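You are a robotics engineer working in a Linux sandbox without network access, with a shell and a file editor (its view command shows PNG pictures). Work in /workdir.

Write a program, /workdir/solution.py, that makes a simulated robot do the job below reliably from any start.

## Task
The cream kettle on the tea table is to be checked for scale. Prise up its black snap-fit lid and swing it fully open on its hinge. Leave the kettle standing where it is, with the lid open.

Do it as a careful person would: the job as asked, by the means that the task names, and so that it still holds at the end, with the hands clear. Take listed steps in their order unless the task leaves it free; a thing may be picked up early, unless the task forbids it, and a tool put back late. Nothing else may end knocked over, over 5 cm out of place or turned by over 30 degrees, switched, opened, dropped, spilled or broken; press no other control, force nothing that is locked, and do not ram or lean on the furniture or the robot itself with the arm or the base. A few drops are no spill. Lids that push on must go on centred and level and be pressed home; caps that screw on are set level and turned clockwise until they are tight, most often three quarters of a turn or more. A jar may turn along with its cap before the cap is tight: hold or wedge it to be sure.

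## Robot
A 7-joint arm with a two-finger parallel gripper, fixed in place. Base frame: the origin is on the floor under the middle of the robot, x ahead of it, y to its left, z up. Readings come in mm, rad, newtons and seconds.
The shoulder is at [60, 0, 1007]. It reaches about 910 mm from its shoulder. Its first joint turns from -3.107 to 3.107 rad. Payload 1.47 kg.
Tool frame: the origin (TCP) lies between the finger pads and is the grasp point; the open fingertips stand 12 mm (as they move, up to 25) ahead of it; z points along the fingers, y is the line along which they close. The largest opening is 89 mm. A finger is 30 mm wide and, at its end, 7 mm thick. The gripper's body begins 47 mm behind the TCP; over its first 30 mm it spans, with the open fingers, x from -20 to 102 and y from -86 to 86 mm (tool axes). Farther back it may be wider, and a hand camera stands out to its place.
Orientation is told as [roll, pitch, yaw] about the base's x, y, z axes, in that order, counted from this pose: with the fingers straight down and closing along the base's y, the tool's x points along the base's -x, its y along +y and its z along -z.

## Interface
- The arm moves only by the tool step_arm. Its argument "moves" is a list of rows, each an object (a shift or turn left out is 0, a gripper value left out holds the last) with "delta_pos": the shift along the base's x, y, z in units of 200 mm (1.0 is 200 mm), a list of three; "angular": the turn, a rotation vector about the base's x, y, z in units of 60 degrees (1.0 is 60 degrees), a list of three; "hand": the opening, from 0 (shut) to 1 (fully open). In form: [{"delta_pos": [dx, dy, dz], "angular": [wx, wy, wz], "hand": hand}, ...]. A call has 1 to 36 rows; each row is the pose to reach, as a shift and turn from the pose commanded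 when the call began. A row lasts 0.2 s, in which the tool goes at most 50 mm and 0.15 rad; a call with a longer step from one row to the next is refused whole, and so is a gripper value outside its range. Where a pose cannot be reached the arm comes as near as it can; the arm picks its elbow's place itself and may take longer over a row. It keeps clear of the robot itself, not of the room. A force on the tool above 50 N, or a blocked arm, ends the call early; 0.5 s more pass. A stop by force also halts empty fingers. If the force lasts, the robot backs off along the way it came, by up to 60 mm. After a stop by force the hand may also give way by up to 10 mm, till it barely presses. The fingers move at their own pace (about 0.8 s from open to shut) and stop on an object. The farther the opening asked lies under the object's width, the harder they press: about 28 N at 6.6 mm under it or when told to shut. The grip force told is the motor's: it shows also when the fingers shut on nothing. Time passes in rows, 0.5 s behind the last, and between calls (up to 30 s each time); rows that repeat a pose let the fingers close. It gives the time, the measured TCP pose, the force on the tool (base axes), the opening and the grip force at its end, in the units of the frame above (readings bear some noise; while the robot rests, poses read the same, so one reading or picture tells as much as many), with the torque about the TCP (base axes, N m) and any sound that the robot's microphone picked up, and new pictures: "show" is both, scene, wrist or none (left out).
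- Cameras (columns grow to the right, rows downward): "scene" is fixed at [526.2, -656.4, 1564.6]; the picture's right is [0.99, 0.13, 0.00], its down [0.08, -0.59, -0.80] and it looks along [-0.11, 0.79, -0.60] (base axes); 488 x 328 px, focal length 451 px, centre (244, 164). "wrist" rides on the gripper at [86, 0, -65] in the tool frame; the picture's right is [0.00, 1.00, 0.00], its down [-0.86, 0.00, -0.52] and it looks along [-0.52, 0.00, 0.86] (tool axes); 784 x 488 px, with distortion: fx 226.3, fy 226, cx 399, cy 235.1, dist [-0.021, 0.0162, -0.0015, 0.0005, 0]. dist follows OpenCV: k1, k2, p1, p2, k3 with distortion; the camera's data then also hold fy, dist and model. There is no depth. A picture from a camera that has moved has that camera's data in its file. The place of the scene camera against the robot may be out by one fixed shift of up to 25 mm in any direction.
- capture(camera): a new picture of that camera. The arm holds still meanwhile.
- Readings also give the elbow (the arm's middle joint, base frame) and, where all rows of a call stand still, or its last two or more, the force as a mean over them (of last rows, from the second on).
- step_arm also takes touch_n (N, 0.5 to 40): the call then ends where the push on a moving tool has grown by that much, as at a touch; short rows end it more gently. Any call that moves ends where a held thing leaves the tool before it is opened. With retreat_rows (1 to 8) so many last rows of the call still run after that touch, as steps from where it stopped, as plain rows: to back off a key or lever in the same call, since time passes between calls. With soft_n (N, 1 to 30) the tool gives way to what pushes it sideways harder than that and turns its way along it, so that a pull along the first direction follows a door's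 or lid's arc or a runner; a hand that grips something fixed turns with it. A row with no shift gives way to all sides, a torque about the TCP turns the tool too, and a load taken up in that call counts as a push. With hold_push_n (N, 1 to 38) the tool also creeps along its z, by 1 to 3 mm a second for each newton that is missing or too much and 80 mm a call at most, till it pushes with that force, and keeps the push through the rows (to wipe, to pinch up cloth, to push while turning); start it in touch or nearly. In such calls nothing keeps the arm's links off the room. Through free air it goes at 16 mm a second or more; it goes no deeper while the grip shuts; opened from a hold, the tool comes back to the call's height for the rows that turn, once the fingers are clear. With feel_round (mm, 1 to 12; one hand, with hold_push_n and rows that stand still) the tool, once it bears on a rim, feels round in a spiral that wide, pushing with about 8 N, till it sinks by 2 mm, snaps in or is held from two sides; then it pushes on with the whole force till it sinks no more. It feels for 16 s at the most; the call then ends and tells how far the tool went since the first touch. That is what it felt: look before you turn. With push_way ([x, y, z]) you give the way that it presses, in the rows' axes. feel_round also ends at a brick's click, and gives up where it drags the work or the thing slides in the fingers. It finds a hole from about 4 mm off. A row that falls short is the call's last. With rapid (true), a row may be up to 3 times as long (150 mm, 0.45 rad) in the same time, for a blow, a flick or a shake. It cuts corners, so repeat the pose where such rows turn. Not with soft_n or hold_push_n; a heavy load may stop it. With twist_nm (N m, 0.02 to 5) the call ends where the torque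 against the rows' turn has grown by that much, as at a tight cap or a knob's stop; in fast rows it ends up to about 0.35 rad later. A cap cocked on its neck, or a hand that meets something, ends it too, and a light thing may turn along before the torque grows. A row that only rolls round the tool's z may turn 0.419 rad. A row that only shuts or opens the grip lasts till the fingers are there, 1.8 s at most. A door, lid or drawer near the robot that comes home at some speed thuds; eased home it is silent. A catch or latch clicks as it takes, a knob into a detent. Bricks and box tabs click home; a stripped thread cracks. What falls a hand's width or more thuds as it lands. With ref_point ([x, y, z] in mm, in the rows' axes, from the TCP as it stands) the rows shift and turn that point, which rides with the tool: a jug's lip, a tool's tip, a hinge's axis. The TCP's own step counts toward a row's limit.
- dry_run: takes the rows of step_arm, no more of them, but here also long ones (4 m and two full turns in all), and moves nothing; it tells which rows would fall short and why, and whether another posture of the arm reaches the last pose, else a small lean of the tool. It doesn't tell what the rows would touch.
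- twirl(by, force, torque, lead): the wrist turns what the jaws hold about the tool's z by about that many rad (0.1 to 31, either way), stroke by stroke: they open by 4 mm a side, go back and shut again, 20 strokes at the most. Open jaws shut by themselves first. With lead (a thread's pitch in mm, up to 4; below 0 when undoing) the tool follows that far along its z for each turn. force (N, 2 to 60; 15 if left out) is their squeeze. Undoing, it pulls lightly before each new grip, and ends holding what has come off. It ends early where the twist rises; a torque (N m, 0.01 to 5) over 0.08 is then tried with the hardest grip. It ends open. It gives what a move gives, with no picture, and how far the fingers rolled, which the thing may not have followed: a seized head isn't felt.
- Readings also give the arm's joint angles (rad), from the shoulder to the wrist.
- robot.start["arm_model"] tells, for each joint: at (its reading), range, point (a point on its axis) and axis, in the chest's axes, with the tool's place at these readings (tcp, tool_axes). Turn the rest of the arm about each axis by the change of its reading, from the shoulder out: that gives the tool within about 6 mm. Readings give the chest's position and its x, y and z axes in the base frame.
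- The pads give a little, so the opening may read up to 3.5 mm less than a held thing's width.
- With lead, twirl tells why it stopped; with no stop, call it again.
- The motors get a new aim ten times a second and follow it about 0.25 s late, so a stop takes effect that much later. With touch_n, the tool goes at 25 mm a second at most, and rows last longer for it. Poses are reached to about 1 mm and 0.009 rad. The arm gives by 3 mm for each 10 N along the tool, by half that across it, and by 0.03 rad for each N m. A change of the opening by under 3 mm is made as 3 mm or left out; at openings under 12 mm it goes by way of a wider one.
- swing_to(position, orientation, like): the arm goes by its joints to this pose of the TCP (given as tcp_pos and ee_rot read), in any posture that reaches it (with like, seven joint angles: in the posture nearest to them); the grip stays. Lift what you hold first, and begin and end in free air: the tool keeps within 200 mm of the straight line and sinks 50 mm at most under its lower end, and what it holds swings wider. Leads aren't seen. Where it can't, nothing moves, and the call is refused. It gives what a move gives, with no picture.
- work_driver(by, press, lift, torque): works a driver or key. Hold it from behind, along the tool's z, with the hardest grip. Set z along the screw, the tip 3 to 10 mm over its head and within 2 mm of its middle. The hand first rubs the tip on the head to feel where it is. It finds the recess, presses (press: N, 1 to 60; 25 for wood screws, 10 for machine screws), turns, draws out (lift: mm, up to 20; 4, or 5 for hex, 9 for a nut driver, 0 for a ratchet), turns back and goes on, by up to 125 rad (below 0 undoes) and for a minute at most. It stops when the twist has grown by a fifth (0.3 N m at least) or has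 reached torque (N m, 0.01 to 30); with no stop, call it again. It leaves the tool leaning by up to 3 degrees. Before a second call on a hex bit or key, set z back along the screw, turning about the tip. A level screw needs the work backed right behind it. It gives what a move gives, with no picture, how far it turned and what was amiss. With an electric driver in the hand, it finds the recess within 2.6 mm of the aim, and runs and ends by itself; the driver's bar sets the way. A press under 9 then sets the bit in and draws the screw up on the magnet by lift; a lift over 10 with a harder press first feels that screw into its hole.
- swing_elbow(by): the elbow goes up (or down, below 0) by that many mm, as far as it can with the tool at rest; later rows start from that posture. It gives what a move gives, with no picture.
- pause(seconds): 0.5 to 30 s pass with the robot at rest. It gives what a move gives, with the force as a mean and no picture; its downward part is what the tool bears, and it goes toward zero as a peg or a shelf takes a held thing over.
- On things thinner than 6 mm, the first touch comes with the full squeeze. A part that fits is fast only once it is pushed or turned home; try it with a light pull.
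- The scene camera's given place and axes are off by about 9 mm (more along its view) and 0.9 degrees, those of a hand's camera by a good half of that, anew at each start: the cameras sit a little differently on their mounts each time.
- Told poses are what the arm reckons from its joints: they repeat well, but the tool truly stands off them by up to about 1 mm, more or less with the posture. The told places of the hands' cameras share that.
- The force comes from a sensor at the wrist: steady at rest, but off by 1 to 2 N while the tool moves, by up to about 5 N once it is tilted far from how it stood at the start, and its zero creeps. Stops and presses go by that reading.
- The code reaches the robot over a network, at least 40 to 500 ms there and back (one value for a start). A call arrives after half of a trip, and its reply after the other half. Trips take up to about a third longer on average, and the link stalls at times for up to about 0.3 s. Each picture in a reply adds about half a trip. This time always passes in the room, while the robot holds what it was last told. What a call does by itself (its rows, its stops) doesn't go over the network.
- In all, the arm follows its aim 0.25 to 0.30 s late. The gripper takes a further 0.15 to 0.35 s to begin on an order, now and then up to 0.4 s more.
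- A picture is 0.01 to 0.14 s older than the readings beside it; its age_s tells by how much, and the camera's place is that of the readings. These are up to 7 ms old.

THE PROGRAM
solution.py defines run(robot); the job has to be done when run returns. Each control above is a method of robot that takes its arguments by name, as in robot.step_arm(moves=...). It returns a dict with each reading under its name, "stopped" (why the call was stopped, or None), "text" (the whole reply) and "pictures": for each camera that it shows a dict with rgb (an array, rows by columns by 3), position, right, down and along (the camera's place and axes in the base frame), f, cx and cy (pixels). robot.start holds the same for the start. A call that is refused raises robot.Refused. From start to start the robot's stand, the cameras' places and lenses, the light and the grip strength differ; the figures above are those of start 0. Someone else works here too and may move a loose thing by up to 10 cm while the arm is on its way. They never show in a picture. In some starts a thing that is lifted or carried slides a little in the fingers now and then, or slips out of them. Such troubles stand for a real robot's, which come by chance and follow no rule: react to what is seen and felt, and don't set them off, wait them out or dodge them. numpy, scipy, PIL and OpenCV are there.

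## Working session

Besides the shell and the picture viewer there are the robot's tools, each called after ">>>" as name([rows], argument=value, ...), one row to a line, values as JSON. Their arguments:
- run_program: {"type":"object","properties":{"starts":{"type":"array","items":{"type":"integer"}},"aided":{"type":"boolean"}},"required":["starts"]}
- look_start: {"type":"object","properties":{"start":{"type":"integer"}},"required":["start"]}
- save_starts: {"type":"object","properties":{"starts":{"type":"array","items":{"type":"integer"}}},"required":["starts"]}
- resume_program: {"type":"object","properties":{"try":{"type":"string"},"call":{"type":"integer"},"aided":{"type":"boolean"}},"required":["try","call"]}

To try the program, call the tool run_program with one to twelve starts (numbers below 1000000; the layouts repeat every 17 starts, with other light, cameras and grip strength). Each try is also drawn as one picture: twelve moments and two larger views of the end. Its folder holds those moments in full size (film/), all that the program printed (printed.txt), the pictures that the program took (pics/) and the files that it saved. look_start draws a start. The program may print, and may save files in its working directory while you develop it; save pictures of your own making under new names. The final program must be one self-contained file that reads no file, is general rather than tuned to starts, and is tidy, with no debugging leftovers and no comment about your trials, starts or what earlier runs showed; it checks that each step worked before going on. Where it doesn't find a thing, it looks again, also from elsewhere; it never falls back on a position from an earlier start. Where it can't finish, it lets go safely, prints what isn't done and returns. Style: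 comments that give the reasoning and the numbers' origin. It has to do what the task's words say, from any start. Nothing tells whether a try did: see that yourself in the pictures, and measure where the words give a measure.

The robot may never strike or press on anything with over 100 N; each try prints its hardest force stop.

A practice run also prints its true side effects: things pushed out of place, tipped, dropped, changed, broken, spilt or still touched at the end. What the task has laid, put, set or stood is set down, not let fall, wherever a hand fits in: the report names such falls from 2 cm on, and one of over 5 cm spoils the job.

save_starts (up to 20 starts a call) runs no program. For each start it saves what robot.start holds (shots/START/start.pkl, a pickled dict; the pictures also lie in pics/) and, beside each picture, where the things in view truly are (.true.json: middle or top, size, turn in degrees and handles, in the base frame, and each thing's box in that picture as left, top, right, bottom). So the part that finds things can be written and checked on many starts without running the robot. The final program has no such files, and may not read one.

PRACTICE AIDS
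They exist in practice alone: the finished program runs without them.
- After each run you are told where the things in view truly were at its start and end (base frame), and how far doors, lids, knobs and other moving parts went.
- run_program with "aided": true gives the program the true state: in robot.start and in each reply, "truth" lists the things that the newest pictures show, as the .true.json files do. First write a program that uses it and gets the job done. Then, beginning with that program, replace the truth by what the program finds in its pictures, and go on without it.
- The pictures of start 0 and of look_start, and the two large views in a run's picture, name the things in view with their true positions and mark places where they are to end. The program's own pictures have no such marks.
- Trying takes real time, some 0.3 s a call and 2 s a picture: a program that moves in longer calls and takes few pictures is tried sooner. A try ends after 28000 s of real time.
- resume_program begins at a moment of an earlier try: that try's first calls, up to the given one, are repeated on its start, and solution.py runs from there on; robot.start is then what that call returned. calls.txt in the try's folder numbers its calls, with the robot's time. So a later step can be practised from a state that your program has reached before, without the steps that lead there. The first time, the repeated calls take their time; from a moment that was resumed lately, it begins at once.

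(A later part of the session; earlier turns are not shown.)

View /workdir/v/e1.png

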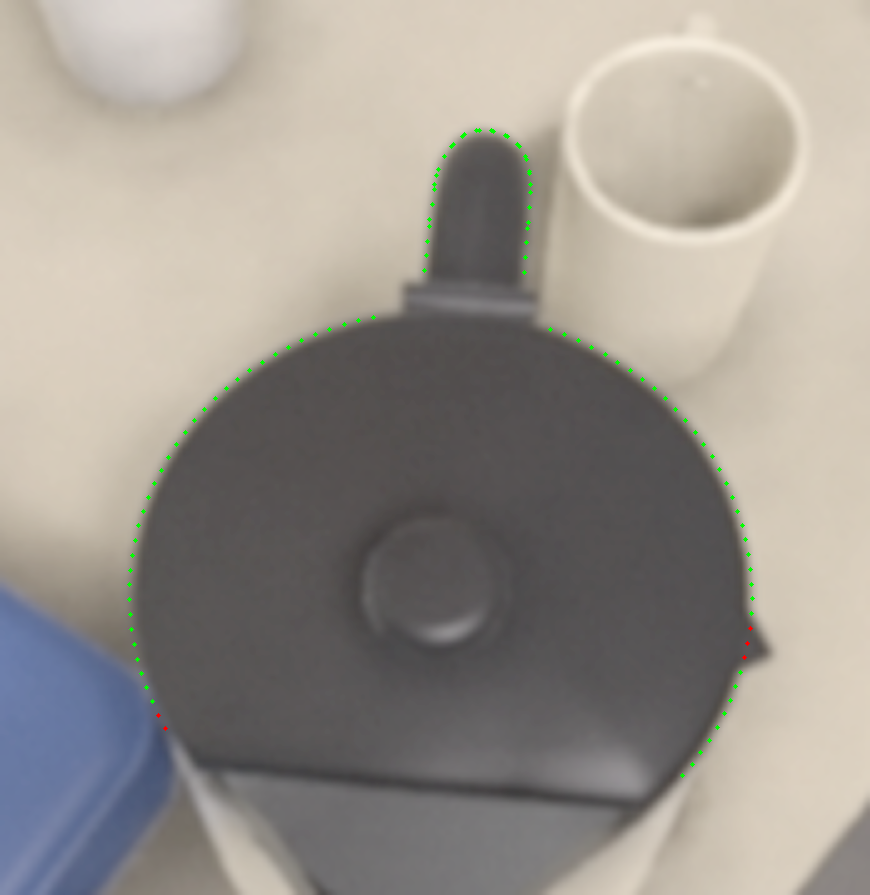

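```bash
cd /workdir && ls -la && cat -n main.py
```

```text
total 248
drwxr-xr-x  7 agent agent  4096 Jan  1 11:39 .
drwxr-xr-x 22 root  root   4096 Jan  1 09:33 ..
-rw-r--r--  1 agent agent  1108 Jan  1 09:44 cam.py
-rw-r--r--  1 agent agent   363 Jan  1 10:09 data.py
-rw-r--r--  1 agent agent  1406 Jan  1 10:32 dev_log.py
-rw-r--r--  1 agent agent   286 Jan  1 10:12 dim.pkl
-rw-r--r--  1 agent agent   634 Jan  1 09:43 exp1.py
-rw-r--r--  1 agent agent  2213 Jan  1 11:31 exp10.py
-rw-r--r--  1 agent agent  1394 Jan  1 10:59 exp11.py
-rw-r--r--  1 agent agent  1267 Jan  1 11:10 exp12.py
-rw-r--r--  1 agent agent  1667 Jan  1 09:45 exp2.py
-rw-r--r--  1 agent agent  1499 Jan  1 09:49 exp3.py
-rw-r--r--  1 agent agent   304 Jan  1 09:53 exp4.py
-rw-r--r--  1 agent agent  2622 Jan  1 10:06 exp5.py
-rw-r--r--  1 agent agent   693 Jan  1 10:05 exp6.py
-rw-r--r--  1 agent agent  2794 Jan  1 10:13 exp7.py
-rw-r--r--  1 agent agent   607 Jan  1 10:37 exp8.py
-rw-r--r--  1 agent agent  1001 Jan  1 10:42 exp9.py
-rw-r--r--  1 agent agent   615 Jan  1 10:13 forces.py
-rw-r--r--  1 agent agent  2087 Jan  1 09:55 kin.py
-rw-r--r--  1 agent agent  1632 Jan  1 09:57 lib_motion.py
-rw-r--r--  1 agent agent 32513 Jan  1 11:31 main.py
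-rw-r--r--  1 agent agent   337 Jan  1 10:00 mont.py
drwxr-xr-x  2 agent agent  4096 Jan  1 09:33 pics
-rw-r--r--  1 agent agent  1025 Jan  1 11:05 pics.py
drwxr-xr-x 96 agent agent  4096 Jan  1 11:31 runs
-rw-r--r--  1 agent agent  1375 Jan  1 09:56 scan.py
drwxr-xr-x 39 agent agent  4096 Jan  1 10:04 shots
-rw-r--r--  1 agent agent 34784 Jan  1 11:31 solution.py
drwxr-xr-x  3 agent agent  4096 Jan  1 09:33 start0
-rw-r--r--  1 agent agent   769 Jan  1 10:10 t1.py
-rw-r--r--  1 agent agent  1573 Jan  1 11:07 t10.py
-rw-r--r--  1 agent agent   801 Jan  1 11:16 t11.py
-rw-r--r--  1 agent agent  2385 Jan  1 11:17 t12.py
-rw-r--r--  1 agent agent   317 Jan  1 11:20 t13.py
-rw-r--r--  1 agent agent   552 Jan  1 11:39 t14.py
-rw-r--r--  1 agent agent  3124 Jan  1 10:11 t2.py
-rw-r--r--  1 agent agent  1633 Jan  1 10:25 t3.py
-rw-r--r--  1 agent agent   655 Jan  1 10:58 t4.py
-rw-r--r--  1 agent agent  2123 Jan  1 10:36 t5.py
-rw-r--r--  1 agent agent   968 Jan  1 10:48 t6.py
-rw-r--r--  1 agent agent  1029 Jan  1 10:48 t7.py
-rw-r--r--  1 agent agent  1349 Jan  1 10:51 t8.py
-rw-r--r--  1 agent agent  1037 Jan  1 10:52 t9.py
drwxr-xr-x  2 agent agent  4096 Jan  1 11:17 v
-rw-r--r--  1 agent agent  5982 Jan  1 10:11 vis.py
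     1	"""Prise up the kettle's snap-fit lid and swing it open to its stop.
     2	
     3	1. Find the kettle with the wrist camera, by fitting a model of its outline to the edges.
     4	2. Measure it from several sides, which also reveals how the camera sits on its mount.
     5	3. Pinch the knob and turn the whole hand about the hinge. That frees the catch by a twist
     6	   rather than a pull, so the light kettle stays on the table.
     7	4. Feel the stop, let go, stand clear and measure the lid's angle from the side.
     8	
     9	Units are mm, rad, N and N m. A kettle pose is [x, y, z, heading of the spout, lid angle].
    10	"""
    11	from collections import namedtuple
    12	
    13	import cv2
    14	import numpy as np
    15	from scipy import ndimage
    16	from scipy.spatial.transform import Rotation
    17	
    18	X, Y, Z = np.eye(3)
    19	DEG = np.pi / 180
    20	
    21	
    22	class Setback(Exception):
    23	    """A step did not work; the hand has to stand clear and look again."""
    24	
    25	
    26	def rot(vector):
    27	    return Rotation.from_rotvec(vector).as_matrix()
    28	
    29	
    30	def level(heading):
    31	    return np.array([np.cos(heading), np.sin(heading), 0.0])
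    32	
    33	
    34	# ------------------------------------------------------------------------------- the kettle
    35	# Its shape, measured in calibrated close-ups. The origin is the middle of the shut lid at
    36	# the hinge's height; x points to the spout, y runs along the hinge, z is up.
    37	HEADING, ANGLE = 3, 4                 # places in a pose
    38	LID_RADIUS = 58.8
    39	HINGE = np.array([-61.5, 0.0, 0.0])
    40	KNOB = np.array([13.2, 0.0, 23.2])    # middle of the knob's cap
    41	KNOB_WIDTH = 24.0
    42	FULLY_OPEN = 82 * DEG                 # the hinge's stop
    43	LOWEST_LID = 820                      # the kettle is 220 high and no such table is under 600
    44	RAISED = 55 * DEG                     # a lid that is let go below 70 degrees falls shut
    45	
    46	Part = namedtuple("Part", "name points on_lid")
    47	
    48	
    49	def rings(profile, count=72, cut=np.inf):
    50	    """Points of an upright body of revolution, from (radius, height) pairs, cut off in x."""
    51	    a = np.linspace(0, 2 * np.pi, count, endpoint=False)
    52	    return np.vstack([np.c_[np.minimum(r * np.cos(a), cut), r * np.sin(a), np.full(count, z)]
    53	                      for r, z in profile])
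    54	
    55	
    56	def kettle_parts():
    57	    """The dark parts as convex point clouds. Nameless ones are shiny or often hidden: they
    58	    give no edges to rely on, but they do hide the edges of the others."""
    59	    ball = rings([(11.3 * np.cos(b), 11.3 * np.sin(b)) for b in np.linspace(-1.45, 1.45, 11)], 20)
    60	    bends = [(-62, -20.4), (-95.4, -18.8), (-107.7, -22.2), (-117.4, -31.2), (-122.2, -42.8),
    61	             (-126.6, -135), (-111, -152), (-72, -155)]
    62	    balls = [ball + [x, 0, z] for x, z in bends]
    63	    dome = [(LID_RADIUS, -1.5), (LID_RADIUS, 1.1), (52, 4.5), (35, 7.2), (15, 8.6)]
    64	    spout = [[x, side * y, z] for x, y in ((38, 48), (78, 9)) for side in (-1, 1) for z in (-8, -2)]
    65	    hinge = [[x, y, z] for x in (-65, -55) for y in (-16, 16) for z in (-5, 3)]
    66	    return [
    67	        Part("lid", rings(dome, cut=43), True),
    68	        Part("lid", rings([(52.6, -6.8), (52.6, -1.5)], cut=40), True),
    69	        Part("lid", rings([(10.5, -3.3), (KNOB_WIDTH / 2, 0), (10.5, 3.3)], 24) + KNOB, True),
    70	        Part("lid", rings([(5, -15), (5, -3)], 12) + KNOB, True),
    71	        Part(None, rings([(56, -6), (56, -3)], 36), False),
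    72	        Part(None, np.array(spout, float), False),
    73	        Part(None, np.array(hinge, float), False),
    74	    ] + [Part("handle" if i < 5 else None, np.vstack(balls[i:i + 2]), False)
    75	         for i in range(len(balls) - 1)]
    76	
    77	
    78	PARTS = kettle_parts()
    79	
    80	
    81	def place(points, on_lid, pose):
    82	    """Kettle points in the base frame; those on the lid swing with it."""
    83	    swung = (points - HINGE) @ rot(-Y * pose[ANGLE]).T + HINGE
    84	    points = np.where(np.reshape(on_lid, (-1, 1)), swung, points)
    85	    return points @ rot(Z * pose[HEADING]).T + pose[:3]
    86	
    87	
    88	def hinge_line(pose):
    89	    """A point on the hinge, and the axis about which the lid opens."""
    90	    return place(HINGE, False, pose)[0], level(pose[HEADING] - np.pi / 2)
    91	
    92	
    93	# ----------------------------------------------------------------------------------- seeing
    94	# The camera's error ("mount") is its shift and turn in its own axes, and the pixels by which
    95	# blur makes a dark thing look larger. It is specified as about 5 mm, more along the view, and
    96	# 0.5 degrees.
    97	MOUNT_SPREAD = np.array([4, 4, 6, 0.007, 0.007, 0.007, 0.3])
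    98	# How far off a first guess of the pose may be. A lid that fell shut rests 3 degrees up.
    99	SHUT_SPREAD = np.array([20, 20, 20, 0.2, 3 * DEG])
   100	GOOD_FIT = 0.7      # share of the outline that must lie on edges; a dark background hides some
   101	
   102	Edges = namedtuple("Edges", "points on_lid names normals pixels miss weight")
   103	
   104	
   105	# The wide open fingers in the tool's axes, from their data, with 2 mm to spare all round.
   106	FINGERS = [np.array([[x, side * y, z] for x in (-17, 17)
   107	                     for y, z in ((42, 14), (54, 14), (42, -47), (88, -47))]) for side in (-1, 1)]
   108	
   109	
   110	class View:
   111	    """A wrist picture with its camera, taken with the open hand at the pose `hand`."""
   112	
   113	    def __init__(self, picture, hand):
   114	        self.fingers = [hand.position + finger @ hand.axes.T for finger in FINGERS]
   115	        self.position = np.array(picture["position"], float)
   116	        self.axes = np.array([picture[k] for k in ("right", "down", "along")], float).T
   117	        self.focal = np.array([picture["f"], picture.get("fy", picture["f"])])
   118	        self.centre = np.array([picture["cx"], picture["cy"]])
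   119	        self.distortion = picture.get("dist", np.zeros(5))
   120	        # In the brightest channel, coloured things stand out from black as well as pale ones.
   121	        self.grey = cv2.GaussianBlur(picture["rgb"].astype(np.float32), (0, 0), 0.8).max(axis=2)
   122	
   123	    def project(self, points, mount):
   124	        seen = ((points - self.position) @ self.axes - mount[:3]) @ rot(mount[3:6])
   125	        x, y = (np.clip(seen[..., i] / np.maximum(seen[..., 2], 1e-3), -3, 3) for i in (0, 1))
   126	        k1, k2, p1, p2, k3 = self.distortion
   127	        r2 = x * x + y * y
   128	        radial = 1 + r2 * (k1 + r2 * (k2 + r2 * k3))
   129	        bent = [x * radial + 2 * p1 * x * y + p2 * (r2 + 2 * x * x),
   130	                y * radial + 2 * p2 * x * y + p1 * (r2 + 2 * y * y)]
   131	        return np.stack(bent, -1) * self.focal + self.centre
   132	
   133	    def brightness(self, pixels):
   134	        """NaN outside the picture."""
   135	        return ndimage.map_coordinates(self.grey, [pixels[..., 1], pixels[..., 0]],
   136	                                       order=1, cval=np.nan)
   137	
   138	
   139	def outline(view, pose, mount):
   140	    """Model points on the dark silhouette, 3 pixels apart, with their outward normals."""
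   141	    hulls = []
   142	    for cloud in [place(part.points, part.on_lid, pose) for part in PARTS] + view.fingers:
   143	        pixels = view.project(cloud, mount)
   144	        corners = cv2.convexHull(pixels.astype(np.float32), returnPoints=False)[:, 0]
   145	        sides = np.roll(pixels[corners], -1, 0) - pixels[corners]
   146	        lengths = np.linalg.norm(sides, axis=1) + 1e-9
   147	        normals = sides[:, ::-1] * [1, -1] / lengths[:, None]
   148	        hulls.append((corners, pixels[corners], sides, lengths, normals))
   149	
   150	    def outside(hull, pixels):
   151	        _, corners, _, _, normals = hull
   152	        return (pixels @ normals.T - (corners * normals).sum(1)).max(1)
   153	
   154	    found = []
   155	    for part, hull in zip(PARTS, hulls):
   156	        if part.name is None:
   157	            continue
   158	        indices, corners, sides, lengths, normals = hull
   159	        ends = np.cumsum(lengths)
   160	        along = np.arange(0, ends[-1], 3.0)
   161	        i = np.searchsorted(ends, along)
   162	        share = (1 - (ends[i] - along) / lengths[i])[:, None]
   163	        pixels = corners[i] + share * sides[i]
   164	        # An edge shows only where no finger or other dark part lies on it or right beside it.
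   165	        free = np.ones(len(i), bool)
   166	        for other in hulls:
   167	            if other is not hull:
   168	                free &= outside(other, pixels) > -0.05
   169	                free &= outside(other, pixels + 3 * normals[i]) > 1
   170	        points = part.points[indices]
   171	        points = points[i] + share * (np.roll(points, -1, 0) - points)[i]
   172	        found.append((points[free], np.full(free.sum(), part.on_lid),
   173	                      np.full(free.sum(), part.name), normals[i][free]))
   174	    return [np.concatenate(column) for column in zip(*found)]
   175	
   176	
   177	def find_edges(view, pose, mount, reach):
   178	    """Seek a step from dark to bright within `reach` pixels across the model's outline."""
   179	    points, on_lid, names, normals = outline(view, pose, mount)
   180	    pixels = view.project(place(points, on_lid, pose), mount) + mount[6] * normals
   181	    offsets = np.arange(-reach - 2.5, reach + 2.6, 0.5)
   182	    profile = view.brightness(pixels[:, None] + offsets[:, None] * normals[:, None])
   183	    rise = np.nan_to_num(profile[:, 4:] - profile[:, :-4])      # over 2 pixels
   184	    offsets, profile = offsets[2:-2], np.nan_to_num(profile[:, 2:-2])
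   185	    before, top, after = rise[:, :-2], rise[:, 1:-1], rise[:, 2:]
   186	    nearness = np.exp(-0.5 * (offsets[1:-1] / (1.5 * reach)) ** 2)
   187	    peaks = np.where((top >= before) & (top >= after), top, 0)
   188	    at = np.arange(len(points)), np.argmax(peaks * nearness, axis=1)
   189	    bend = np.minimum(before[at] - 2 * top[at] + after[at], -1e-6)
   190	    miss = offsets[1:-1][at[1]] + np.clip(0.25 * (before[at] - after[at]) / bend, -0.25, 0.25)
   191	    # Contrast is relative, so the light does not matter: grain stays under 0.12, and black
   192	    # against the table gives more than 0.4.
   193	    contrast = peaks[at] / (profile[:, 1:-1][at] + 20)
   194	    weight = np.where(contrast > 0.12, np.minimum(contrast / 0.4, 1), 0)
   195	    return Edges(points, on_lid, names, normals, pixels + miss[:, None] * normals, miss, weight)
   196	
   197	
   198	def adjust(seen, state, prior, spread, scales):
   199	    """Robust least squares of pose and mount (`state`) on a list of (view, edges).
   200	    `spread` tells how far each value may stray from `prior`."""
   201	    def misses(s):
   202	        return np.concatenate([
   203	            ((e.pixels - v.project(place(e.points, e.on_lid, s[:5]), s[5:])) * e.normals).sum(1)
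   204	            for v, e in seen]) - s[-1]
   205	
   206	    weight = np.concatenate([e.weight for _, e in seen])
   207	    for scale in scales:
   208	        miss = misses(state)
   209	        slope = np.array([miss - misses(state + step) for step in np.diag(spread) * 1e-3]).T * 1e3
   210	        weighted = slope.T * weight / (1 + (miss / scale) ** 2) ** 2
   211	        step = np.linalg.solve(weighted @ slope + np.eye(len(state)),
   212	                               weighted @ miss - (state - prior) / spread)
   213	        state = state + step * spread
   214	    return state
   215	
   216	
   217	def fit(view, pose, mount, spread, reaches=(6, 4, 3, 2)):
   218	    """Draw the model onto the picture's edges, seeking them ever more narrowly. One picture
   219	    cannot tell the camera's error from the kettle's place, so the mount is held."""
   220	    state = prior = np.r_[pose, mount]
   221	    for reach in reaches:
   222	        state = adjust([(view, find_edges(view, state[:5], mount, reach))], state, prior,
   223	                       np.r_[spread, 1e-4 * MOUNT_SPREAD], (reach, reach / 2, reach / 4))
   224	    return state[:5]
   225	
   226	
   227	def agreement(view, pose, mount, names=("lid", "handle"), within=1.5):
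   228	    """The share of the outline that lies on an edge, for the part where it is least. A part
< truncated lines 277-453 >
...            try:
   406	                self.accept(self.robot.swing_elbow(by=200))
   407	                self.accept(self.robot.swing_to(position=goal.position.tolist(),
   408	                                                orientation=angles.tolist(), like=upright))
   409	                return
   410	            except self.robot.Refused:
   411	                # No way by the joints: go there by rows, rolling the last joint towards its
   412	                # middle first, and change the posture on the spot.
   413	                roll = self.follow([self.pose])["joint angles"][6]
   414	                self.travel(Pose(self.pose.position, self.pose.axes @ rot(-Z * roll / 2)))
   415	                self.travel(goal)
   416	
   417	    def look(self):
   418	        return View(self.robot.capture(camera="wrist")["pictures"]["wrist"], self.pose)
   419	
   420	
   421	# ---------------------------------------------------------------------------------- the job
   422	ATTEMPTS = 5
   423	# Lookouts ahead of the robot and to both sides, at about the hand's height at rest, which is
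   424	# well over anything on a table: by bearing, distance from the shoulder and height.
   425	LOOKOUTS = [Pose(SHOULDER * [1, 1, 0] + distance * level(heading) + height * Z,
   426	                 leaning(0.7, heading))
   427	            for heading, distance, height in ((0.0, 410, 1250), (-0.2, 480, 1200),
   428	                                              (-0.5, 410, 1250), (-0.95, 410, 1250),
   429	                                              (0.45, 410, 1250), (0.95, 410, 1250))]
   430	# Close views: (lean, heading off the kettle's bearing, TCP short of the knob, TCP over it).
   431	# Lean and heading vary widely, since only turning the hand shows the camera's offset.
   432	CLOSE_VIEWS = [(1.0, 0.25, 115, 90), (0.55, 0.7, 95, 70), (0.8, -0.65, 75, 70)]
   433	# Grips: (lean, heading off the hinge's axis, towards the handle). A hand that leans along the
   434	# hinge does much of the swing by rolling; the flatter ones need less reach for a far kettle.
   435	GRIPS = [(0.7, 0.35), (1.1, 0.35), (1.3, 0.35), (1.3, 0.0)]
   436	# The knob in the tool's axes: 5 mm inside the tips (23 mm ahead at this opening) and 6.5 mm
   437	# towards the pads' lower edge, which leaves their corners 5 mm over the lid.
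   438	KNOB_IN_TOOL = np.array([-6.5, 0.0, 18.0])
   439	STAND_OFF = 50          # along the fingers, before the grip and after it
   440	PRESS = 1.0             # the arc lies this much low, to keep the kettle's weight on the table
   441	CATCH_FREE = 10 * DEG   # the catch lets go within 4 degrees
   442	# Torques about the hinge. The free lid takes under 0.15 N m; with the kettle hanging on to it,
   443	# at a catch that holds or at the stop, it takes 0.3 to 0.5 N m more.
   444	CATCH_TORQUE, STOP_TORQUE = 0.4, 0.2
   445	OVERRUN = 9 * DEG       # the hand may have to go this far past the stop if the knob slid
   446	
   447	
   448	class Swing:
   449	    """The hand's poses for one grip on the knob, at any angle of the lid."""
   450	
   451	    def __init__(self, kettle, grip):
   452	        self.kettle, self.grip = kettle, grip
   453	        lean, turn = grip
   454	        self.hinge, self.axis = hinge_line(kettle)
   455	        # The hand comes along the hinge from the robot's side.
   456	        side = np.sign(self.axis @ (self.hinge - SHOULDER)) or 1.0
   457	        self.outward = side * self.axis
   458	        axes = leaning(lean, np.arctan2(self.outward[1], self.outward[0]) - side * turn)
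   459	        knob = place(KNOB, False, kettle)[0]
   460	        self.shut = Pose(knob - axes @ KNOB_IN_TOOL, axes)
   461	
   462	    def hand(self, angle):
   463	        turn = rot(self.axis * angle)
   464	        return Pose(self.hinge + turn @ (self.shut.position - self.hinge), turn @ self.shut.axes)
   465	
   466	    def arc(self, start, end, step):
   467	        angles = np.linspace(start, end, int(abs(end - start) / step) + 2)[1:]
   468	        return [shifted(self.hand(angle), -PRESS * Z) for angle in angles]
   469	
   470	    def clear_of(self, hand):
   471	        """Beyond the lid's edge and over its top (105 mm up when open): free to turn there."""
   472	        back = backed_off(hand, STAND_OFF)
   473	        rise = max(self.hinge[2] + 150 - back.position[2], 0)
   474	        return shifted(back, rise * Z - 70 * self.outward)
   475	
   476	    def side_view(self, back, up, aside):
   477	        """Looking along the hinge, where the standing lid is seen edge on."""
   478	        position = self.hinge - back * self.outward + up * Z + aside * level(self.kettle[HEADING])
   479	        return Pose(position, leaning(1.0, np.arctan2(self.outward[1], self.outward[0])))
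   480	
   481	    def resistance(self, reply):
   482	        """The torque about the hinge against opening, with the sensor's offset in it."""
   483	        lever = (np.array(reply["tcp_pos"]) - self.hinge) / 1000
   484	        return -self.axis @ (np.array(reply["moment"]) + np.cross(lever, reply["force"]))
   485	
   486	
   487	class Job:
   488	    def __init__(self, robot):
   489	        self.arm = Arm(robot)
   490	        self.grips = list(GRIPS)
   491	        self.mount = np.zeros(7)
   492	        self.kettle = None      # its pose as last seen
   493	        self.swing = None       # set while the fingers are at the lid
   494	
   495	    def survey(self):
   496	        """Find the kettle from above, from one lookout after the other."""
   497	        self.arm.unwind_to(LOOKOUTS[0])
   498	        for lookout in LOOKOUTS:
   499	            self.arm.travel(lookout, WIDE)
   500	            view = self.arm.look()
   501	            poses = [find_shut_kettle(view, self.mount)]
   502	            if self.kettle is not None:
   503	                poses.append(find_raised_lid(view, self.kettle, self.mount))
   504	            poses = [pose for pose in poses if pose is not None]
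   505	            if poses:
   506	                self.kettle = max(poses, key=lambda pose: agreement(view, pose, self.mount))
   507	                return
   508	        raise Setback("the kettle was not found")
   509	
   510	    def sight(self, pose):
   511	        """Look from `pose`; the shut kettle is sought anew, as someone may have moved it.
   512	        Where the hand hides too much of it, it shows over the fingers from farther back."""
   513	        ahead = level(np.arctan2(pose.axes[1, 2], pose.axes[0, 2]))
   514	        for back in (0, 45, 90):
   515	            self.arm.travel(shifted(pose, -back * ahead), WIDE)
   516	            view = self.arm.look()
   517	            found = find_shut_kettle(view, self.mount)
   518	            if found is not None:
   519	                self.kettle = found
   520	                return view, found
   521	        raise Setback("the kettle was lost from view")
   522	
   523	    def agree_on(self, sightings):
   524	        result = combine(sightings, self.mount)
   525	        if result is not None:
   526	            self.kettle, self.mount = result
   527	        return result is not None
   528	
   529	    def plan_swing(self):
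   530	        """With the first grip from which the arm can do the whole swing and leave again."""
   531	        for grip in self.grips:
   532	            swing, angle = Swing(self.kettle, grip), self.kettle[ANGLE]
   533	            path = [backed_off(swing.hand(angle), STAND_OFF), swing.hand(angle)]
   534	            path += swing.arc(angle, FULLY_OPEN + OVERRUN, 4 * DEG)
   535	            path += [backed_off(path[-1], STAND_OFF), swing.clear_of(path[-1])]
   536	            if angle > RAISED:
   537	                path.insert(0, swing.clear_of(swing.hand(angle)))
   538	            if self.arm.can_follow(path):
   539	                return swing
   540	        raise Setback("the arm cannot follow the lid's swing from here")
   541	
   542	    def close_in(self):
   543	        """Measure the shut kettle and end just before its knob. The last picture is taken
   544	        there, so a kettle that was moved on the way is noticed and measured again."""
   545	        for _ in range(3):
   546	            sightings = []
   547	            for lean, turn, back, up in CLOSE_VIEWS:
   548	                knob = place(KNOB, False, self.kettle)[0]
   549	                heading = bearing(knob) + turn
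   550	                pose = Pose(knob - back * level(heading) + up * Z, leaning(lean, heading))
   551	                sightings.append(self.sight(pose))
   552	            if not self.agree_on(sightings):
   553	                continue
   554	            before = backed_off(self.plan_swing().hand(self.kettle[ANGLE]), STAND_OFF)
   555	            if self.agree_on(sightings + [self.sight(before)]):
   556	                return self.plan_swing()
   557	        raise Setback("the views of the kettle do not agree")
   558	
   559	    def come_round(self):
   560	        """Come to the knob's side of a lid that stands up, but not yet at its stop."""
   561	        swing = self.plan_swing()
   562	        self.arm.travel(swing.clear_of(swing.hand(self.kettle[ANGLE])), AJAR)
   563	        return swing
   564	
   565	    def pinch_knob(self, swing):
   566	        """Returns the sensor's reading from just before the grip, as the zero of resistance."""
   567	        at_knob = swing.hand(self.kettle[ANGLE])
   568	        self.swing = swing
   569	        self.arm.travel(backed_off(at_knob, STAND_OFF - 10), AJAR)
   570	        reply = self.arm.go(at_knob, step=5, touch_n=4)
   571	        # The fingers may brush the lid at the very end; earlier, something is in their way.
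   572	        if np.linalg.norm(reply["tcp_pos"] - at_knob.position) > 5:
   573	            raise Setback("the fingers did not get round the knob")
   574	        unloaded = swing.resistance(reply)
   575	        self.check_hold(self.arm.set_hand(SHUT))
   576	        return unloaded
   577	
   578	    @staticmethod
   579	    def check_hold(reply):
   580	        # The pads' give takes up to 3.5 mm off the reading.
   581	        if not KNOB_WIDTH - 5 < reply["gripper_width"] < KNOB_WIDTH + 3:
   582	            raise Setback("the knob is not in the fingers")
   583	
   584	    def turn_lid(self, start, end, step):
   585	        """Along the arc, giving up at a push that no lid of this weight explains."""
   586	        poses = self.swing.arc(start, end, step)
   587	        reply = self.arm.follow(poses + poses[-1:], touch_n=25)
   588	        self.check_hold(reply)
   589	        if reply["stopped"]:
   590	            raise Setback("the swing was stopped: " + reply["stopped"])
   591	        if not reply["arrived"]:
   592	            self.grips.sort(key=lambda grip: grip == self.swing.grip)     # the others first
   593	            raise Setback("the swing went out of reach")
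   594	        return self.swing.resistance(reply)
   595	
   596	    def open_lid(self, unloaded):
   597	        """Prise the lid off its catch and swing it on. Tells whether the stop was felt."""
   598	        angle = self.kettle[ANGLE]
   599	        if angle < CATCH_FREE:
   600	            if self.turn_lid(angle, CATCH_FREE, 1 * DEG) - unloaded > CATCH_TORQUE:
   601	                self.turn_lid(CATCH_FREE, angle, 1 * DEG)
   602	                raise Setback("the catch did not let go")
   603	            angle = CATCH_FREE
   604	        # The sensor's offset changes as the hand tilts, so its zero is taken anew near the stop.
   605	        near = FULLY_OPEN - 6 * DEG
   606	        free = self.turn_lid(angle, near, 3 * DEG)
   607	        angle = near
   608	        for goal in np.arange(FULLY_OPEN + 1 * DEG, FULLY_OPEN + OVERRUN, 1.5 * DEG):
   609	            if self.turn_lid(angle, goal, 1.5 * DEG) - free > STOP_TORQUE:
   610	                return True
   611	            angle = goal
   612	        return False
   613	
   614	    def let_go(self):
   615	        """Open and leave along the fingers, which is away from the lid at any angle."""
   616	        swing, self.swing = self.swing, None
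   617	        if swing is not None:
   618	            self.arm.set_hand(AJAR)
   619	            at_knob = self.arm.pose
   620	            self.arm.go(backed_off(at_knob, STAND_OFF), step=15)
   621	            self.arm.go(swing.clear_of(at_knob))
   622	
   623	    def inspect(self, swing):
   624	        """Tells whether the lid stands up; if so, the kettle's pose then holds its angle."""
   625	        for place_of_view in ((130, 145, 35), (150, 130, 0)):
   626	            self.arm.travel(swing.side_view(*place_of_view), WIDE)
   627	            found = find_raised_lid(self.arm.look(), self.kettle, self.mount)
   628	            if found is not None:
   629	                self.kettle = found
   630	                return True
   631	        return False
   632	
   633	    def attempt(self, standing):
   634	        """One go at the lid, from where it is. Returns when the hand is clear again."""
   635	        if not standing:
   636	            self.survey()
   637	        swing = self.come_round() if self.kettle[ANGLE] > RAISED else self.close_in()
   638	        felt_stop = False
   639	        try:
   640	            felt_stop = self.open_lid(self.pinch_knob(swing))
   641	        except Setback as setback:
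   642	            print("Letting go:", setback)
   643	        self.let_go()
   644	        return swing, felt_stop
   645	
   646	    def do(self):
   647	        """Returns None when the lid is seen fully open, else what is amiss."""
   648	        standing, amiss = False, None
   649	        for _ in range(ATTEMPTS):
   650	            try:
   651	                swing, felt_stop = self.attempt(standing)
   652	                standing = self.inspect(swing)
   653	                # A picture gives the angle to about 1.5 degrees; it gets twice that when the
   654	                # hand has felt the stop as well.
   655	                if standing and self.kettle[ANGLE] > FULLY_OPEN - (3 if felt_stop else 1.5) * DEG:
   656	                    return None
   657	                amiss = "the lid stands short of its stop" if standing else "the lid is not up"
   658	            except (Setback, self.arm.robot.Refused) as setback:
   659	                standing, amiss = False, str(setback)
   660	            print("Not open yet:", amiss)
   661	            if not standing:
   662	                self.let_go()
   663	                self.arm.go(LOOKOUTS[0], WIDE)
   664	        return amiss
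   665	
   666	
   667	def run(robot):
   668	    job = Job(robot)
   669	    amiss = job.do()
   670	    if amiss is None:
   671	        print(f"The lid stands open, seen at {job.kettle[ANGLE] / DEG:.1f} degrees.")
   672	    else:
   673	        print(f"Not done: the kettle's lid is not known to be fully open ({amiss}).")
```

```bash
cd /workdir && sed -n 226,420p main.py
```

```text
def agreement(view, pose, mount, names=("lid", "handle"), within=1.5):
    """The share of the outline that lies on an edge, for the part where it is least. A part
    of which fewer than 15 points show cannot get full marks."""
    edges = find_edges(view, pose, mount, within + 1)
    hit = (edges.weight > 0) & (np.abs(edges.miss) < within)
    return min(hit[edges.names == name].sum() / max((edges.names == name).sum(), 15)
               for name in names)


def dark_discs(view, mount):
    """The likeliest middles of level dark discs; the lid's size gives their distance."""
    scale, half = 130, 210      # a plan view at about the picture's own grain, out to 58 degrees
    eye = view.position + view.axes @ mount[:3]
    tangents = np.arange(-half, half + 1) / scale
    rays = np.stack(np.broadcast_arrays(tangents[None, :], tangents[:, None], -1.0), -1)
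    plan = np.log(view.brightness(view.project(eye + rays, mount)) + 20)
    gy, gx = np.nan_to_num(np.gradient(plan))
    size = np.hypot(gx, gy) + 0.05      # every clear edge counts the same
    # In steps of 4 %, from the fingertips down to a kettle on a low table.
    drops = np.exp(np.arange(np.log(110), np.log(eye[2] - LOWEST_LID), 0.04))
    scores = []
    for drop in drops:
        radius = LID_RADIUS / drop * scale
        dx, dy = np.meshgrid(*[np.arange(-int(radius) - 3, int(radius) + 4)] * 2)
        distance = np.hypot(dx, dy) + 1e-9
        ring = np.exp(-0.5 * (distance - radius) ** 2)
        ring /= ring.sum() * distance
        scores.append(cv2.filter2D(gx / size, -1, ring * dx) + cv2.filter2D(gy / size, -1, ring * dy))
    best, drop = np.max(scores, 0), drops[np.argmax(scores, 0)]
    peaks = np.argwhere((best == ndimage.maximum_filter(best, 25)) & (best > 0.15))
    peaks = sorted(map(tuple, peaks), key=lambda at: -best[at])[:6]
    return [eye + rays[at] * drop[at] for at in peaks]


def likely_headings(view, middle, mount):
    """Headings that put something dark where the handle (23 mm wide) belongs, and light
    right beside it."""
    dark = [[x, y, -19] for x in (-80, -90, -100, -110) for y in (-9, 0, 9)]
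    light = [[x, y, -19] for x in (-80, -90, -100, -110) for y in (-15, 15)]
    headings = np.arange(0, 360, 2) * DEG
    points = np.array([place(np.array(dark + light), False, np.r_[middle, h, 0]) for h in headings])
    shade = np.log(np.nan_to_num(view.brightness(view.project(points, mount)), nan=100) + 20)
    score = shade[:, len(dark):].mean(1) - shade[:, :len(dark)].mean(1)
    peaks = np.flatnonzero(score == ndimage.maximum_filter1d(score, 15, mode="wrap"))
    return headings[peaks[np.argsort(-score[peaks])][:2]]


def find_shut_kettle(view, mount):
    """Search one picture. The handle tells the lid from other discs, such as the power base."""
    best, best_share = None, GOOD_FIT
    for middle in dark_discs(view, mount):
        for heading in likely_headings(view, middle, mount):
            pose = fit(view, np.r_[middle, heading, 0], mount, SHUT_SPREAD)
            share = agreement(view, pose, mount)
            if share > best_share:
                best, best_share = pose, share
    return best


def find_raised_lid(view, near, mount):
    """The pose of a kettle that stands about at `near`, if its lid stands up; else None."""
    guesses = [np.r_[near[:ANGLE], angle] for angle in np.arange(RAISED, 95 * DEG, 3 * DEG)]
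    guesses.sort(key=lambda pose: -agreement(view, pose, mount, ["lid"], within=4))
    # The kettle may have slid and turned a little, but it still stands on the same table.
    poses = [fit(view, guess, mount, [8, 8, 0.5, 0.1, 0.1], reaches=(10, 6, 4, 3, 2, 2))
             for guess in guesses[:3]]
    pose = max(poses, key=lambda pose: agreement(view, pose, mount))
    return pose if agreement(view, pose, mount) > GOOD_FIT and pose[ANGLE] > RAISED else None


def combine(sightings, mount):
    """One pose, and the mount, from (view, pose) pairs that were taken with the hand turned
    differently. None if they disagree, as when the kettle was moved in between."""
    views = [view for view, _ in sightings]
    prior, spread = np.r_[sightings[-1][1], np.zeros(7)], np.r_[SHUT_SPREAD, MOUNT_SPREAD]
    seen = [(view, find_edges(view, pose, mount, 2)) for view, pose in sightings]
    state = adjust(seen, prior, prior, spread, (50, 10, 4, 2, 1))
    for _ in range(2):
        seen = [(view, find_edges(view, state[:5], state[5:], 2)) for view in views]
        state = adjust(seen, state, prior, spread, (2, 1, 0.5))
    pose, mount = state[:5], state[5:]
    # No camera is off by four times its spread; such a fit explains a move away.
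    plausible = np.all(np.abs(mount) < 4 * MOUNT_SPREAD)
    if plausible and all(agreement(view, pose, mount) > GOOD_FIT for view in views):
        return pose, mount
    return None


# ----------------------------------------------------------------------------------- moving
SHOULDER = np.array([60.0, 0.0, 1007.0])
TOOL_AT_ZERO = np.diag([-1.0, 1.0, -1.0])    # the tool's axes at roll = pitch = yaw = 0
WIDE, AJAR, SHUT = 1.0, 0.48, 0.0            # ajar leaves 9 mm on either side of the knob

Pose = namedtuple("Pose", "position axes")


def leaning(lean, heading):
    """Tool axes with the fingers leaning from straight down towards `heading`. The camera is
    on top, where it sees the lid in plan and where the last joint is in mid range."""
    return rot(Z * heading) @ rot(-Y * lean) @ TOOL_AT_ZERO @ rot(Z * np.pi)


def shifted(pose, by):
    return Pose(pose.position + by, pose.axes)


def backed_off(pose, by):
    return shifted(pose, -by * pose.axes[:, 2])


def bearing(point):
    return np.arctan2(point[1] - SHOULDER[1], point[0] - SHOULDER[0])


class Arm:
    """Moves by absolute poses. Rows count from the commanded pose, so that is kept here."""

    def __init__(self, robot):
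        self.robot = robot
        self.accept(robot.start)

    def accept(self, reply):
        """Go on from where the tool really is."""
        axes = Rotation.from_euler("xyz", reply["ee_rot"]).as_matrix() @ TOOL_AT_ZERO
        self.pose = Pose(np.array(reply["tcp_pos"], float), axes)

    def turn_to(self, pose):
        return Rotation.from_matrix(pose.axes @ self.pose.axes.T).as_rotvec()

    def rows(self, poses):
        return [{"delta_pos": ((pose.position - self.pose.position) / 200).tolist(),
                 "angular": (self.turn_to(pose) / (60 * DEG)).tolist()} for pose in poses]

    def can_follow(self, poses):
        return "fall short" not in self.robot.dry_run(moves=self.rows(poses))["text"]

    def follow(self, poses, hand=None, **options):
        """Run one call. The reply's "arrived" tells whether it got to the last pose."""
        rows = self.rows(poses)
        if hand is not None:
            rows = [dict(row, hand=hand) for row in rows]
        reply = self.robot.step_arm(moves=rows, **options)
        arrived = not reply["stopped"] and "out of reach" not in reply["text"]
        if arrived:
            self.pose = poses[-1]
        else:
            self.accept(reply)
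        return dict(reply, arrived=arrived)

    def go(self, goal, hand=None, step=35, **options):
        """In a straight line, in rows within the limits of 50 mm and 0.15 rad, then settle."""
        start, turn = self.pose, self.turn_to(goal)
        shift = goal.position - start.position
        count = int(max(np.linalg.norm(shift) / step, np.linalg.norm(turn) / 0.11)) + 1
        poses = [Pose(start.position + share * shift, rot(share * turn) @ start.axes)
                 for share in np.arange(1, count + 1) / count] + [goal]
        for first in range(0, len(poses), 36):
            reply = self.follow(poses[first:first + 36], hand, **options)
            if not reply["arrived"]:
                break
        return reply

    def travel(self, goal, hand=None):
        """Through free air. Falling short is left to the caller; meeting something is not."""
        reply = self.go(goal, hand)
        if reply["stopped"]:
            raise Setback("the arm was stopped on its way: " + reply["stopped"])
        return reply

    def set_hand(self, hand):
        return self.follow([self.pose], hand)

    def unwind_to(self, goal):
        """Reach `goal` elbow up and in the arm's own plane, far from the joints' ends.
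        With the elbow out to one side, straight moves wind the first joint up to its end."""
        angles = Rotation.from_matrix(goal.axes @ TOOL_AT_ZERO.T).as_euler("xyz")
        upright = [float(bearing(goal.position)), -0.6, 0.0, 2.1, 0.0, 1.0, 0.0]
        for _ in range(2):
            try:
                self.accept(self.robot.swing_elbow(by=200))
                self.accept(self.robot.swing_to(position=goal.position.tolist(),
                                                orientation=angles.tolist(), like=upright))
                return
            except self.robot.Refused:
                # No way by the joints: go there by rows, rolling the last joint towards its
                # middle first, and change the posture on the spot.
                roll = self.follow([self.pose])["joint angles"][6]
                self.travel(Pose(self.pose.position, self.pose.axes @ rot(-Z * roll / 2)))
                self.travel(goal)

    def look(self):
        return View(self.robot.capture(camera="wrist")["pictures"]["wrist"], self.pose)
```

```bash
cd /workdir && for f in t9.py t14.py pics.py exp9.py exp10.py exp12.py dev_log.py; do echo "=== $f"; cat $f; done; ls runs | tail -20
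```

```text
=== t9.py
import main as m,glob,sys,pickle,os,copy
from main import *
np.set_printoptions(precision=1,suppress=True,linewidth=190)
R=pickle.load(open('v/sets.pkl','rb'))
T=np.array([[650,-272+61.8,999],[600,-222+61.8,999],[650,-172+61.8,999]])
S=[[(View(p),q) for p,q in zip(r[1],r[2])] for r in R]
rng=np.random.default_rng(0)
for d in (0,3,6,10,20,40):
    acc=[];n=0
    for s in S:
        for k in (1,2,3):
            a=rng.uniform(0,6.28);sh=d*level(a);s2=[]
            t=T[np.linalg.norm(T-s[-1][1][:3],axis=1).argmin()]+sh
            for i,(v,p) in enumerate(s):
                if i>=k:
                    v=copy.copy(v);v.position=v.position+sh;p=p+np.r_[sh,0,0]
                s2.append((v,p))
            r=combine(s2,np.zeros(7));n+=1
            if r is not None: acc.append(np.r_[r[0][:3]-t,k])
            if d==0: break
    acc=np.array(acc).reshape(-1,4)
    print(d,len(acc),'of',n,'max err',np.abs(acc).max(0) if len(acc) else None,'rms',np.sqrt((acc**2).mean(0)) if len(acc) else None, np.bincount(acc[:,3].astype(int)))
=== t14.py
import main as m,glob,sys
from main import *
from pics import *
np.set_printoptions(precision=3,suppress=True,linewidth=190)
m.GOOD_FIT=0.3
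z=np.zeros(7);rows=[]
d=sys.argv[1]
for k in map(int,sys.argv[2:]):
    F=sorted(glob.glob(d+'/pics/*_wrist.png'))[k:k+4]
    sg=[]
    for f in F:
        v=view(m,pic(f));sg.append((v,find_shut_kettle(v,z)))
    pose,mount=combine(sg,z)
    print(F[0],pose,mount,[('%.2f %.2f'%(agreement(v,pose,mount,['lid']),agreement(v,pose,mount,['handle']))) for v,_ in sg])
    draw(m,F[-1],pose,mount,'v/e1.png',zoom=5)
=== pics.py
import json,numpy as np,cv2
from PIL import Image
def pic(path):
    d=json.load(open(path.replace('.png','.json')));d['rgb']=np.array(Image.open(path).convert('RGB'));return d
def draw(m,path,pose,mount,out,zoom=4):
    p=pic(path);v=view(m,p);e=m.find_edges(v,pose,mount,2)
    px=v.project(m.place(e.points,e.on_lid,pose),mount)
    lo=np.maximum(px.min(0)-25,0).astype(int);hi=(px.max(0)+25).astype(int)
    im=cv2.resize(p['rgb'][lo[1]:hi[1],lo[0]:hi[0]],None,fx=zoom,fy=zoom,interpolation=cv2.INTER_CUBIC)
    im=np.ascontiguousarray((255*(im/255.)**0.6).astype(np.uint8))
    for q,w,ms in zip(px,e.weight,e.miss):
        c=(0,255,0) if w>0 and abs(ms)<1 else (255,0,0)
        cv2.circle(im,tuple(((q-lo+.5)*zoom).astype(int).tolist()),2,c,-1)
    Image.fromarray(im).save(out)
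def view(m,p):
    C=np.array([p[k] for k in ('right','down','along')]).T
    u,_,vt=np.linalg.svd(np.array([[0,1,0],[-.856,0,-.517],[-.517,0,.856]]).T);R=C@(u@vt).T
    return m.View(p,m.Pose(np.array(p['position'])-R@[86.4,0,-64.8],R))
=== exp9.py


# ---- emulated slips (development only)
_run = run
_tl = Job.turn_lid
plan = []
def _turn(self, start, end, step):
    if plan and start < plan[0] <= end:
        a = plan.pop(0)
        _tl(self, start, a, step)
        print("EMULATED slip at %.0f" % (a / DEG))
        self.arm.set_hand(AJAR)
        self.arm.robot.pause(seconds=1.0)
        if a < 70 * DEG:
            self.arm.set_hand(SHUT)
            return _tl(self, a, end, step)
        raise Setback("emulated: knob lost")
    return _tl(self, start, end, step)
Job.turn_lid = _turn
_in = Job.inspect
def _inspect(self, swing):
    r = _in(self, swing)
    print("inspect", r, np.round(self.kettle[:3], 1), np.round(self.kettle[3:] / DEG, 1))
    return r
Job.inspect = _inspect


def run(robot):
    k = int(abs(robot.start["tcp_pos"][0]) * 10 + abs(robot.start["tcp_pos"][1]) * 10) % 6
    plan.extend(np.array([[6], [40], [73], [75.9], [77.5], [60, 75]][k]) * DEG)
    print("plan", np.round(np.array(plan) / DEG))
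    _run(robot)
=== exp10.py


# ---- emulated co-worker (development only): the arm itself shoves the kettle, then returns
_run = run
state = {"n": 0}
def shove(job):
    arm, rng = job.arm, state["rng"]
    home = arm.pose
    k = job.kettle.copy()
    c = k[:3] * [1, 1, 0]
    up = shifted(home, (1180 - home.position[2]) * Z)
    arm.go(up)
    kind, d = state["kind"], state["d"]
    print("EMULATED shove", kind, round(d), "at stage", state["stage"])
    if kind == "x":
        ax = leaning(1.15, 0.0)
        path = [c + [-190, 0, 1150], c + [-150, 0, 860]]
        for p in path: arm.go(Pose(p, ax), 0.5)
        arm.go(Pose(c + [-95 + d, 0, 860], ax), step=6)
        for p in path[::-1]: arm.go(Pose(p, ax))
    elif kind == "y":
        ax = leaning(1.0, -0.9)
        w = level(-1.1)
        path = [c - 190 * w + [0, 0, 1150], c - 160 * w + [0, 0, 870]]
        for p in path: arm.go(Pose(p, ax), 0.5)
        arm.go(Pose(c + (-90 + d) * w + [0, 0, 870], ax), step=6)
        for p in path[::-1]: arm.go(Pose(p, ax))
    else:
        s = 1 if kind == "t+" else -1
        ax = leaning(0.3, 0.0)
        path = [c + [-s * 55, -118, 1120], c + [-s * 55, -118, 965]]
        for p in path: arm.go(Pose(p, ax), 0.0)
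        e = c + [s * (d * 0.7 - 20), -105, 965]
        arm.go(Pose(e, ax), step=5)
        arm.go(Pose(e + [-s * 8, -8, 0], ax))
        arm.go(Pose(e + [-s * 8, -8, 160], ax))
    arm.go(up, 1.0)
    arm.go(home)
def stage(job):
    if state["n"] == state["stage"]:
        shove(job)
    state["n"] += 1
_s = Job.sight
def _sight(self, pose):
    stage(self)
    r = _s(self, pose)
    print("sight", np.round(self.kettle[:3]), np.round(self.kettle[3:] / DEG))
    return r
Job.sight = _sight
_p = Job.pinch_knob
def _pinch(self, swing):
    stage(self)
    return _p(self, swing)
Job.pinch_knob = _pinch
_c = Job.plan_swing
def _choose(self):
    g = _c(self)
    print("grip", g.grip)
    return g
Job.plan_swing = _choose


def run(robot):
    rng = state["rng"] = np.random.default_rng(int(abs(robot.start["tcp_pos"][0]) * 10 + abs(robot.start["tcp_pos"][1]) * 1000) + SEED)
    state["stage"] = rng.choice(STAGES)
    state["kind"] = rng.choice(KINDS)
    state["d"] = rng.uniform(40, 100)
    _run(robot)
=== exp12.py


_run = run
_tl = Job.turn_lid
def _turn(self, start, end, step):
    v = _tl(self, start, end, step)
    r = last[0]
    print(" to %.0f res %.2f F" % (end / DEG, v), np.round(r["force"], 1), "w", r["gripper_width"], "J", np.round(r["joint angles"], 1))
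    return v
Job.turn_lid = _turn
last = [None]
_f = Arm.follow
def _follow(self, *a, **k):
    last[0] = _f(self, *a, **k)
    return last[0]
Arm.follow = _follow
_pk = Job.pinch_knob
def _pinch(self, swing):
    v = _pk(self, swing)
    r = last[0]
    print(" pinch res %.2f F" % v, np.round(r["force"], 1), "w", r["gripper_width"], "J", np.round(r["joint angles"], 1))
    return v
Job.pinch_knob = _pinch
_fr = find_raised_lid
def find_raised_lid(view, near, mount):
    p = _fr(view, near, mount)
    print("raised", None if p is None else (round(agreement(view, p, mount, ["lid"]), 2), round(agreement(view, p, mount, ["handle"]), 2)))
    return p
_fs = find_shut_kettle
def find_shut_kettle(view, mount):
    p = _fs(view, mount)
    print("shut", None if p is None else "%.2f" % agreement(view, p, mount), end="; ")
    return p


def run(robot):
    k = int(abs(robot.start["tcp_pos"][0]) * 10 + abs(robot.start["tcp_pos"][1]) * 10) % 3
    GRIPS[:] = [GRIPS[1 + k]]
    print(GRIPS)
    _run(robot)
=== dev_log.py


# ---- development wrapper (not part of the final program)
_run = run


class Logged:
    def __init__(self, robot):
        self._r = robot
        self.start = robot.start
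        self.Refused = robot.Refused
        self.n = 0

    def __getattr__(self, name):
        f = getattr(self._r, name)

        def call(**kw):
            self.n += 1
            try:
                r = f(**kw)
            except self._r.Refused as e:
                print(self.n, name, "REFUSED", e)
                raise
            if "force" in r:
                print(self.n, name, "t=%.1f" % r["time"], "p", np.round(r["tcp_pos"], 1), "F", np.round(r["force"], 1),
                      "M", np.round(r["moment"], 2), "w", r["gripper_width"], "J", np.round(r["joint angles"], 2), r["stopped"] or "")
            elif name == "dry_run":
                print(self.n, name, r["text"][:200])
            return r
        return call


_res = Swing.resistance
def _resistance(self, reply):
    v = _res(self, reply)
    print("    resistance %.3f" % v)
    return v
Swing.resistance = _resistance
_pk = Job.pinch_knob
def _pinch(self, swing):
    print("    kettle", np.round(self.kettle[:3], 1), np.round(self.kettle[3:] / DEG, 1), "knob", np.round(place(KNOB, False, self.kettle)[0], 1), "mount", np.round(self.mount, 3))
    return _pk(self, swing)
Job.pinch_knob = _pinch


def run(robot):
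    _run(Logged(robot))
018_start23
018_start24
018_start25
018_start26
018_start27
018_start28
019_start30
019_start33
019_start34
019_start37
019_start40
019_start41
019_start42
019_start43
019_start44
019_start45
019_start46
019_start47
020_start30
020_start34
```

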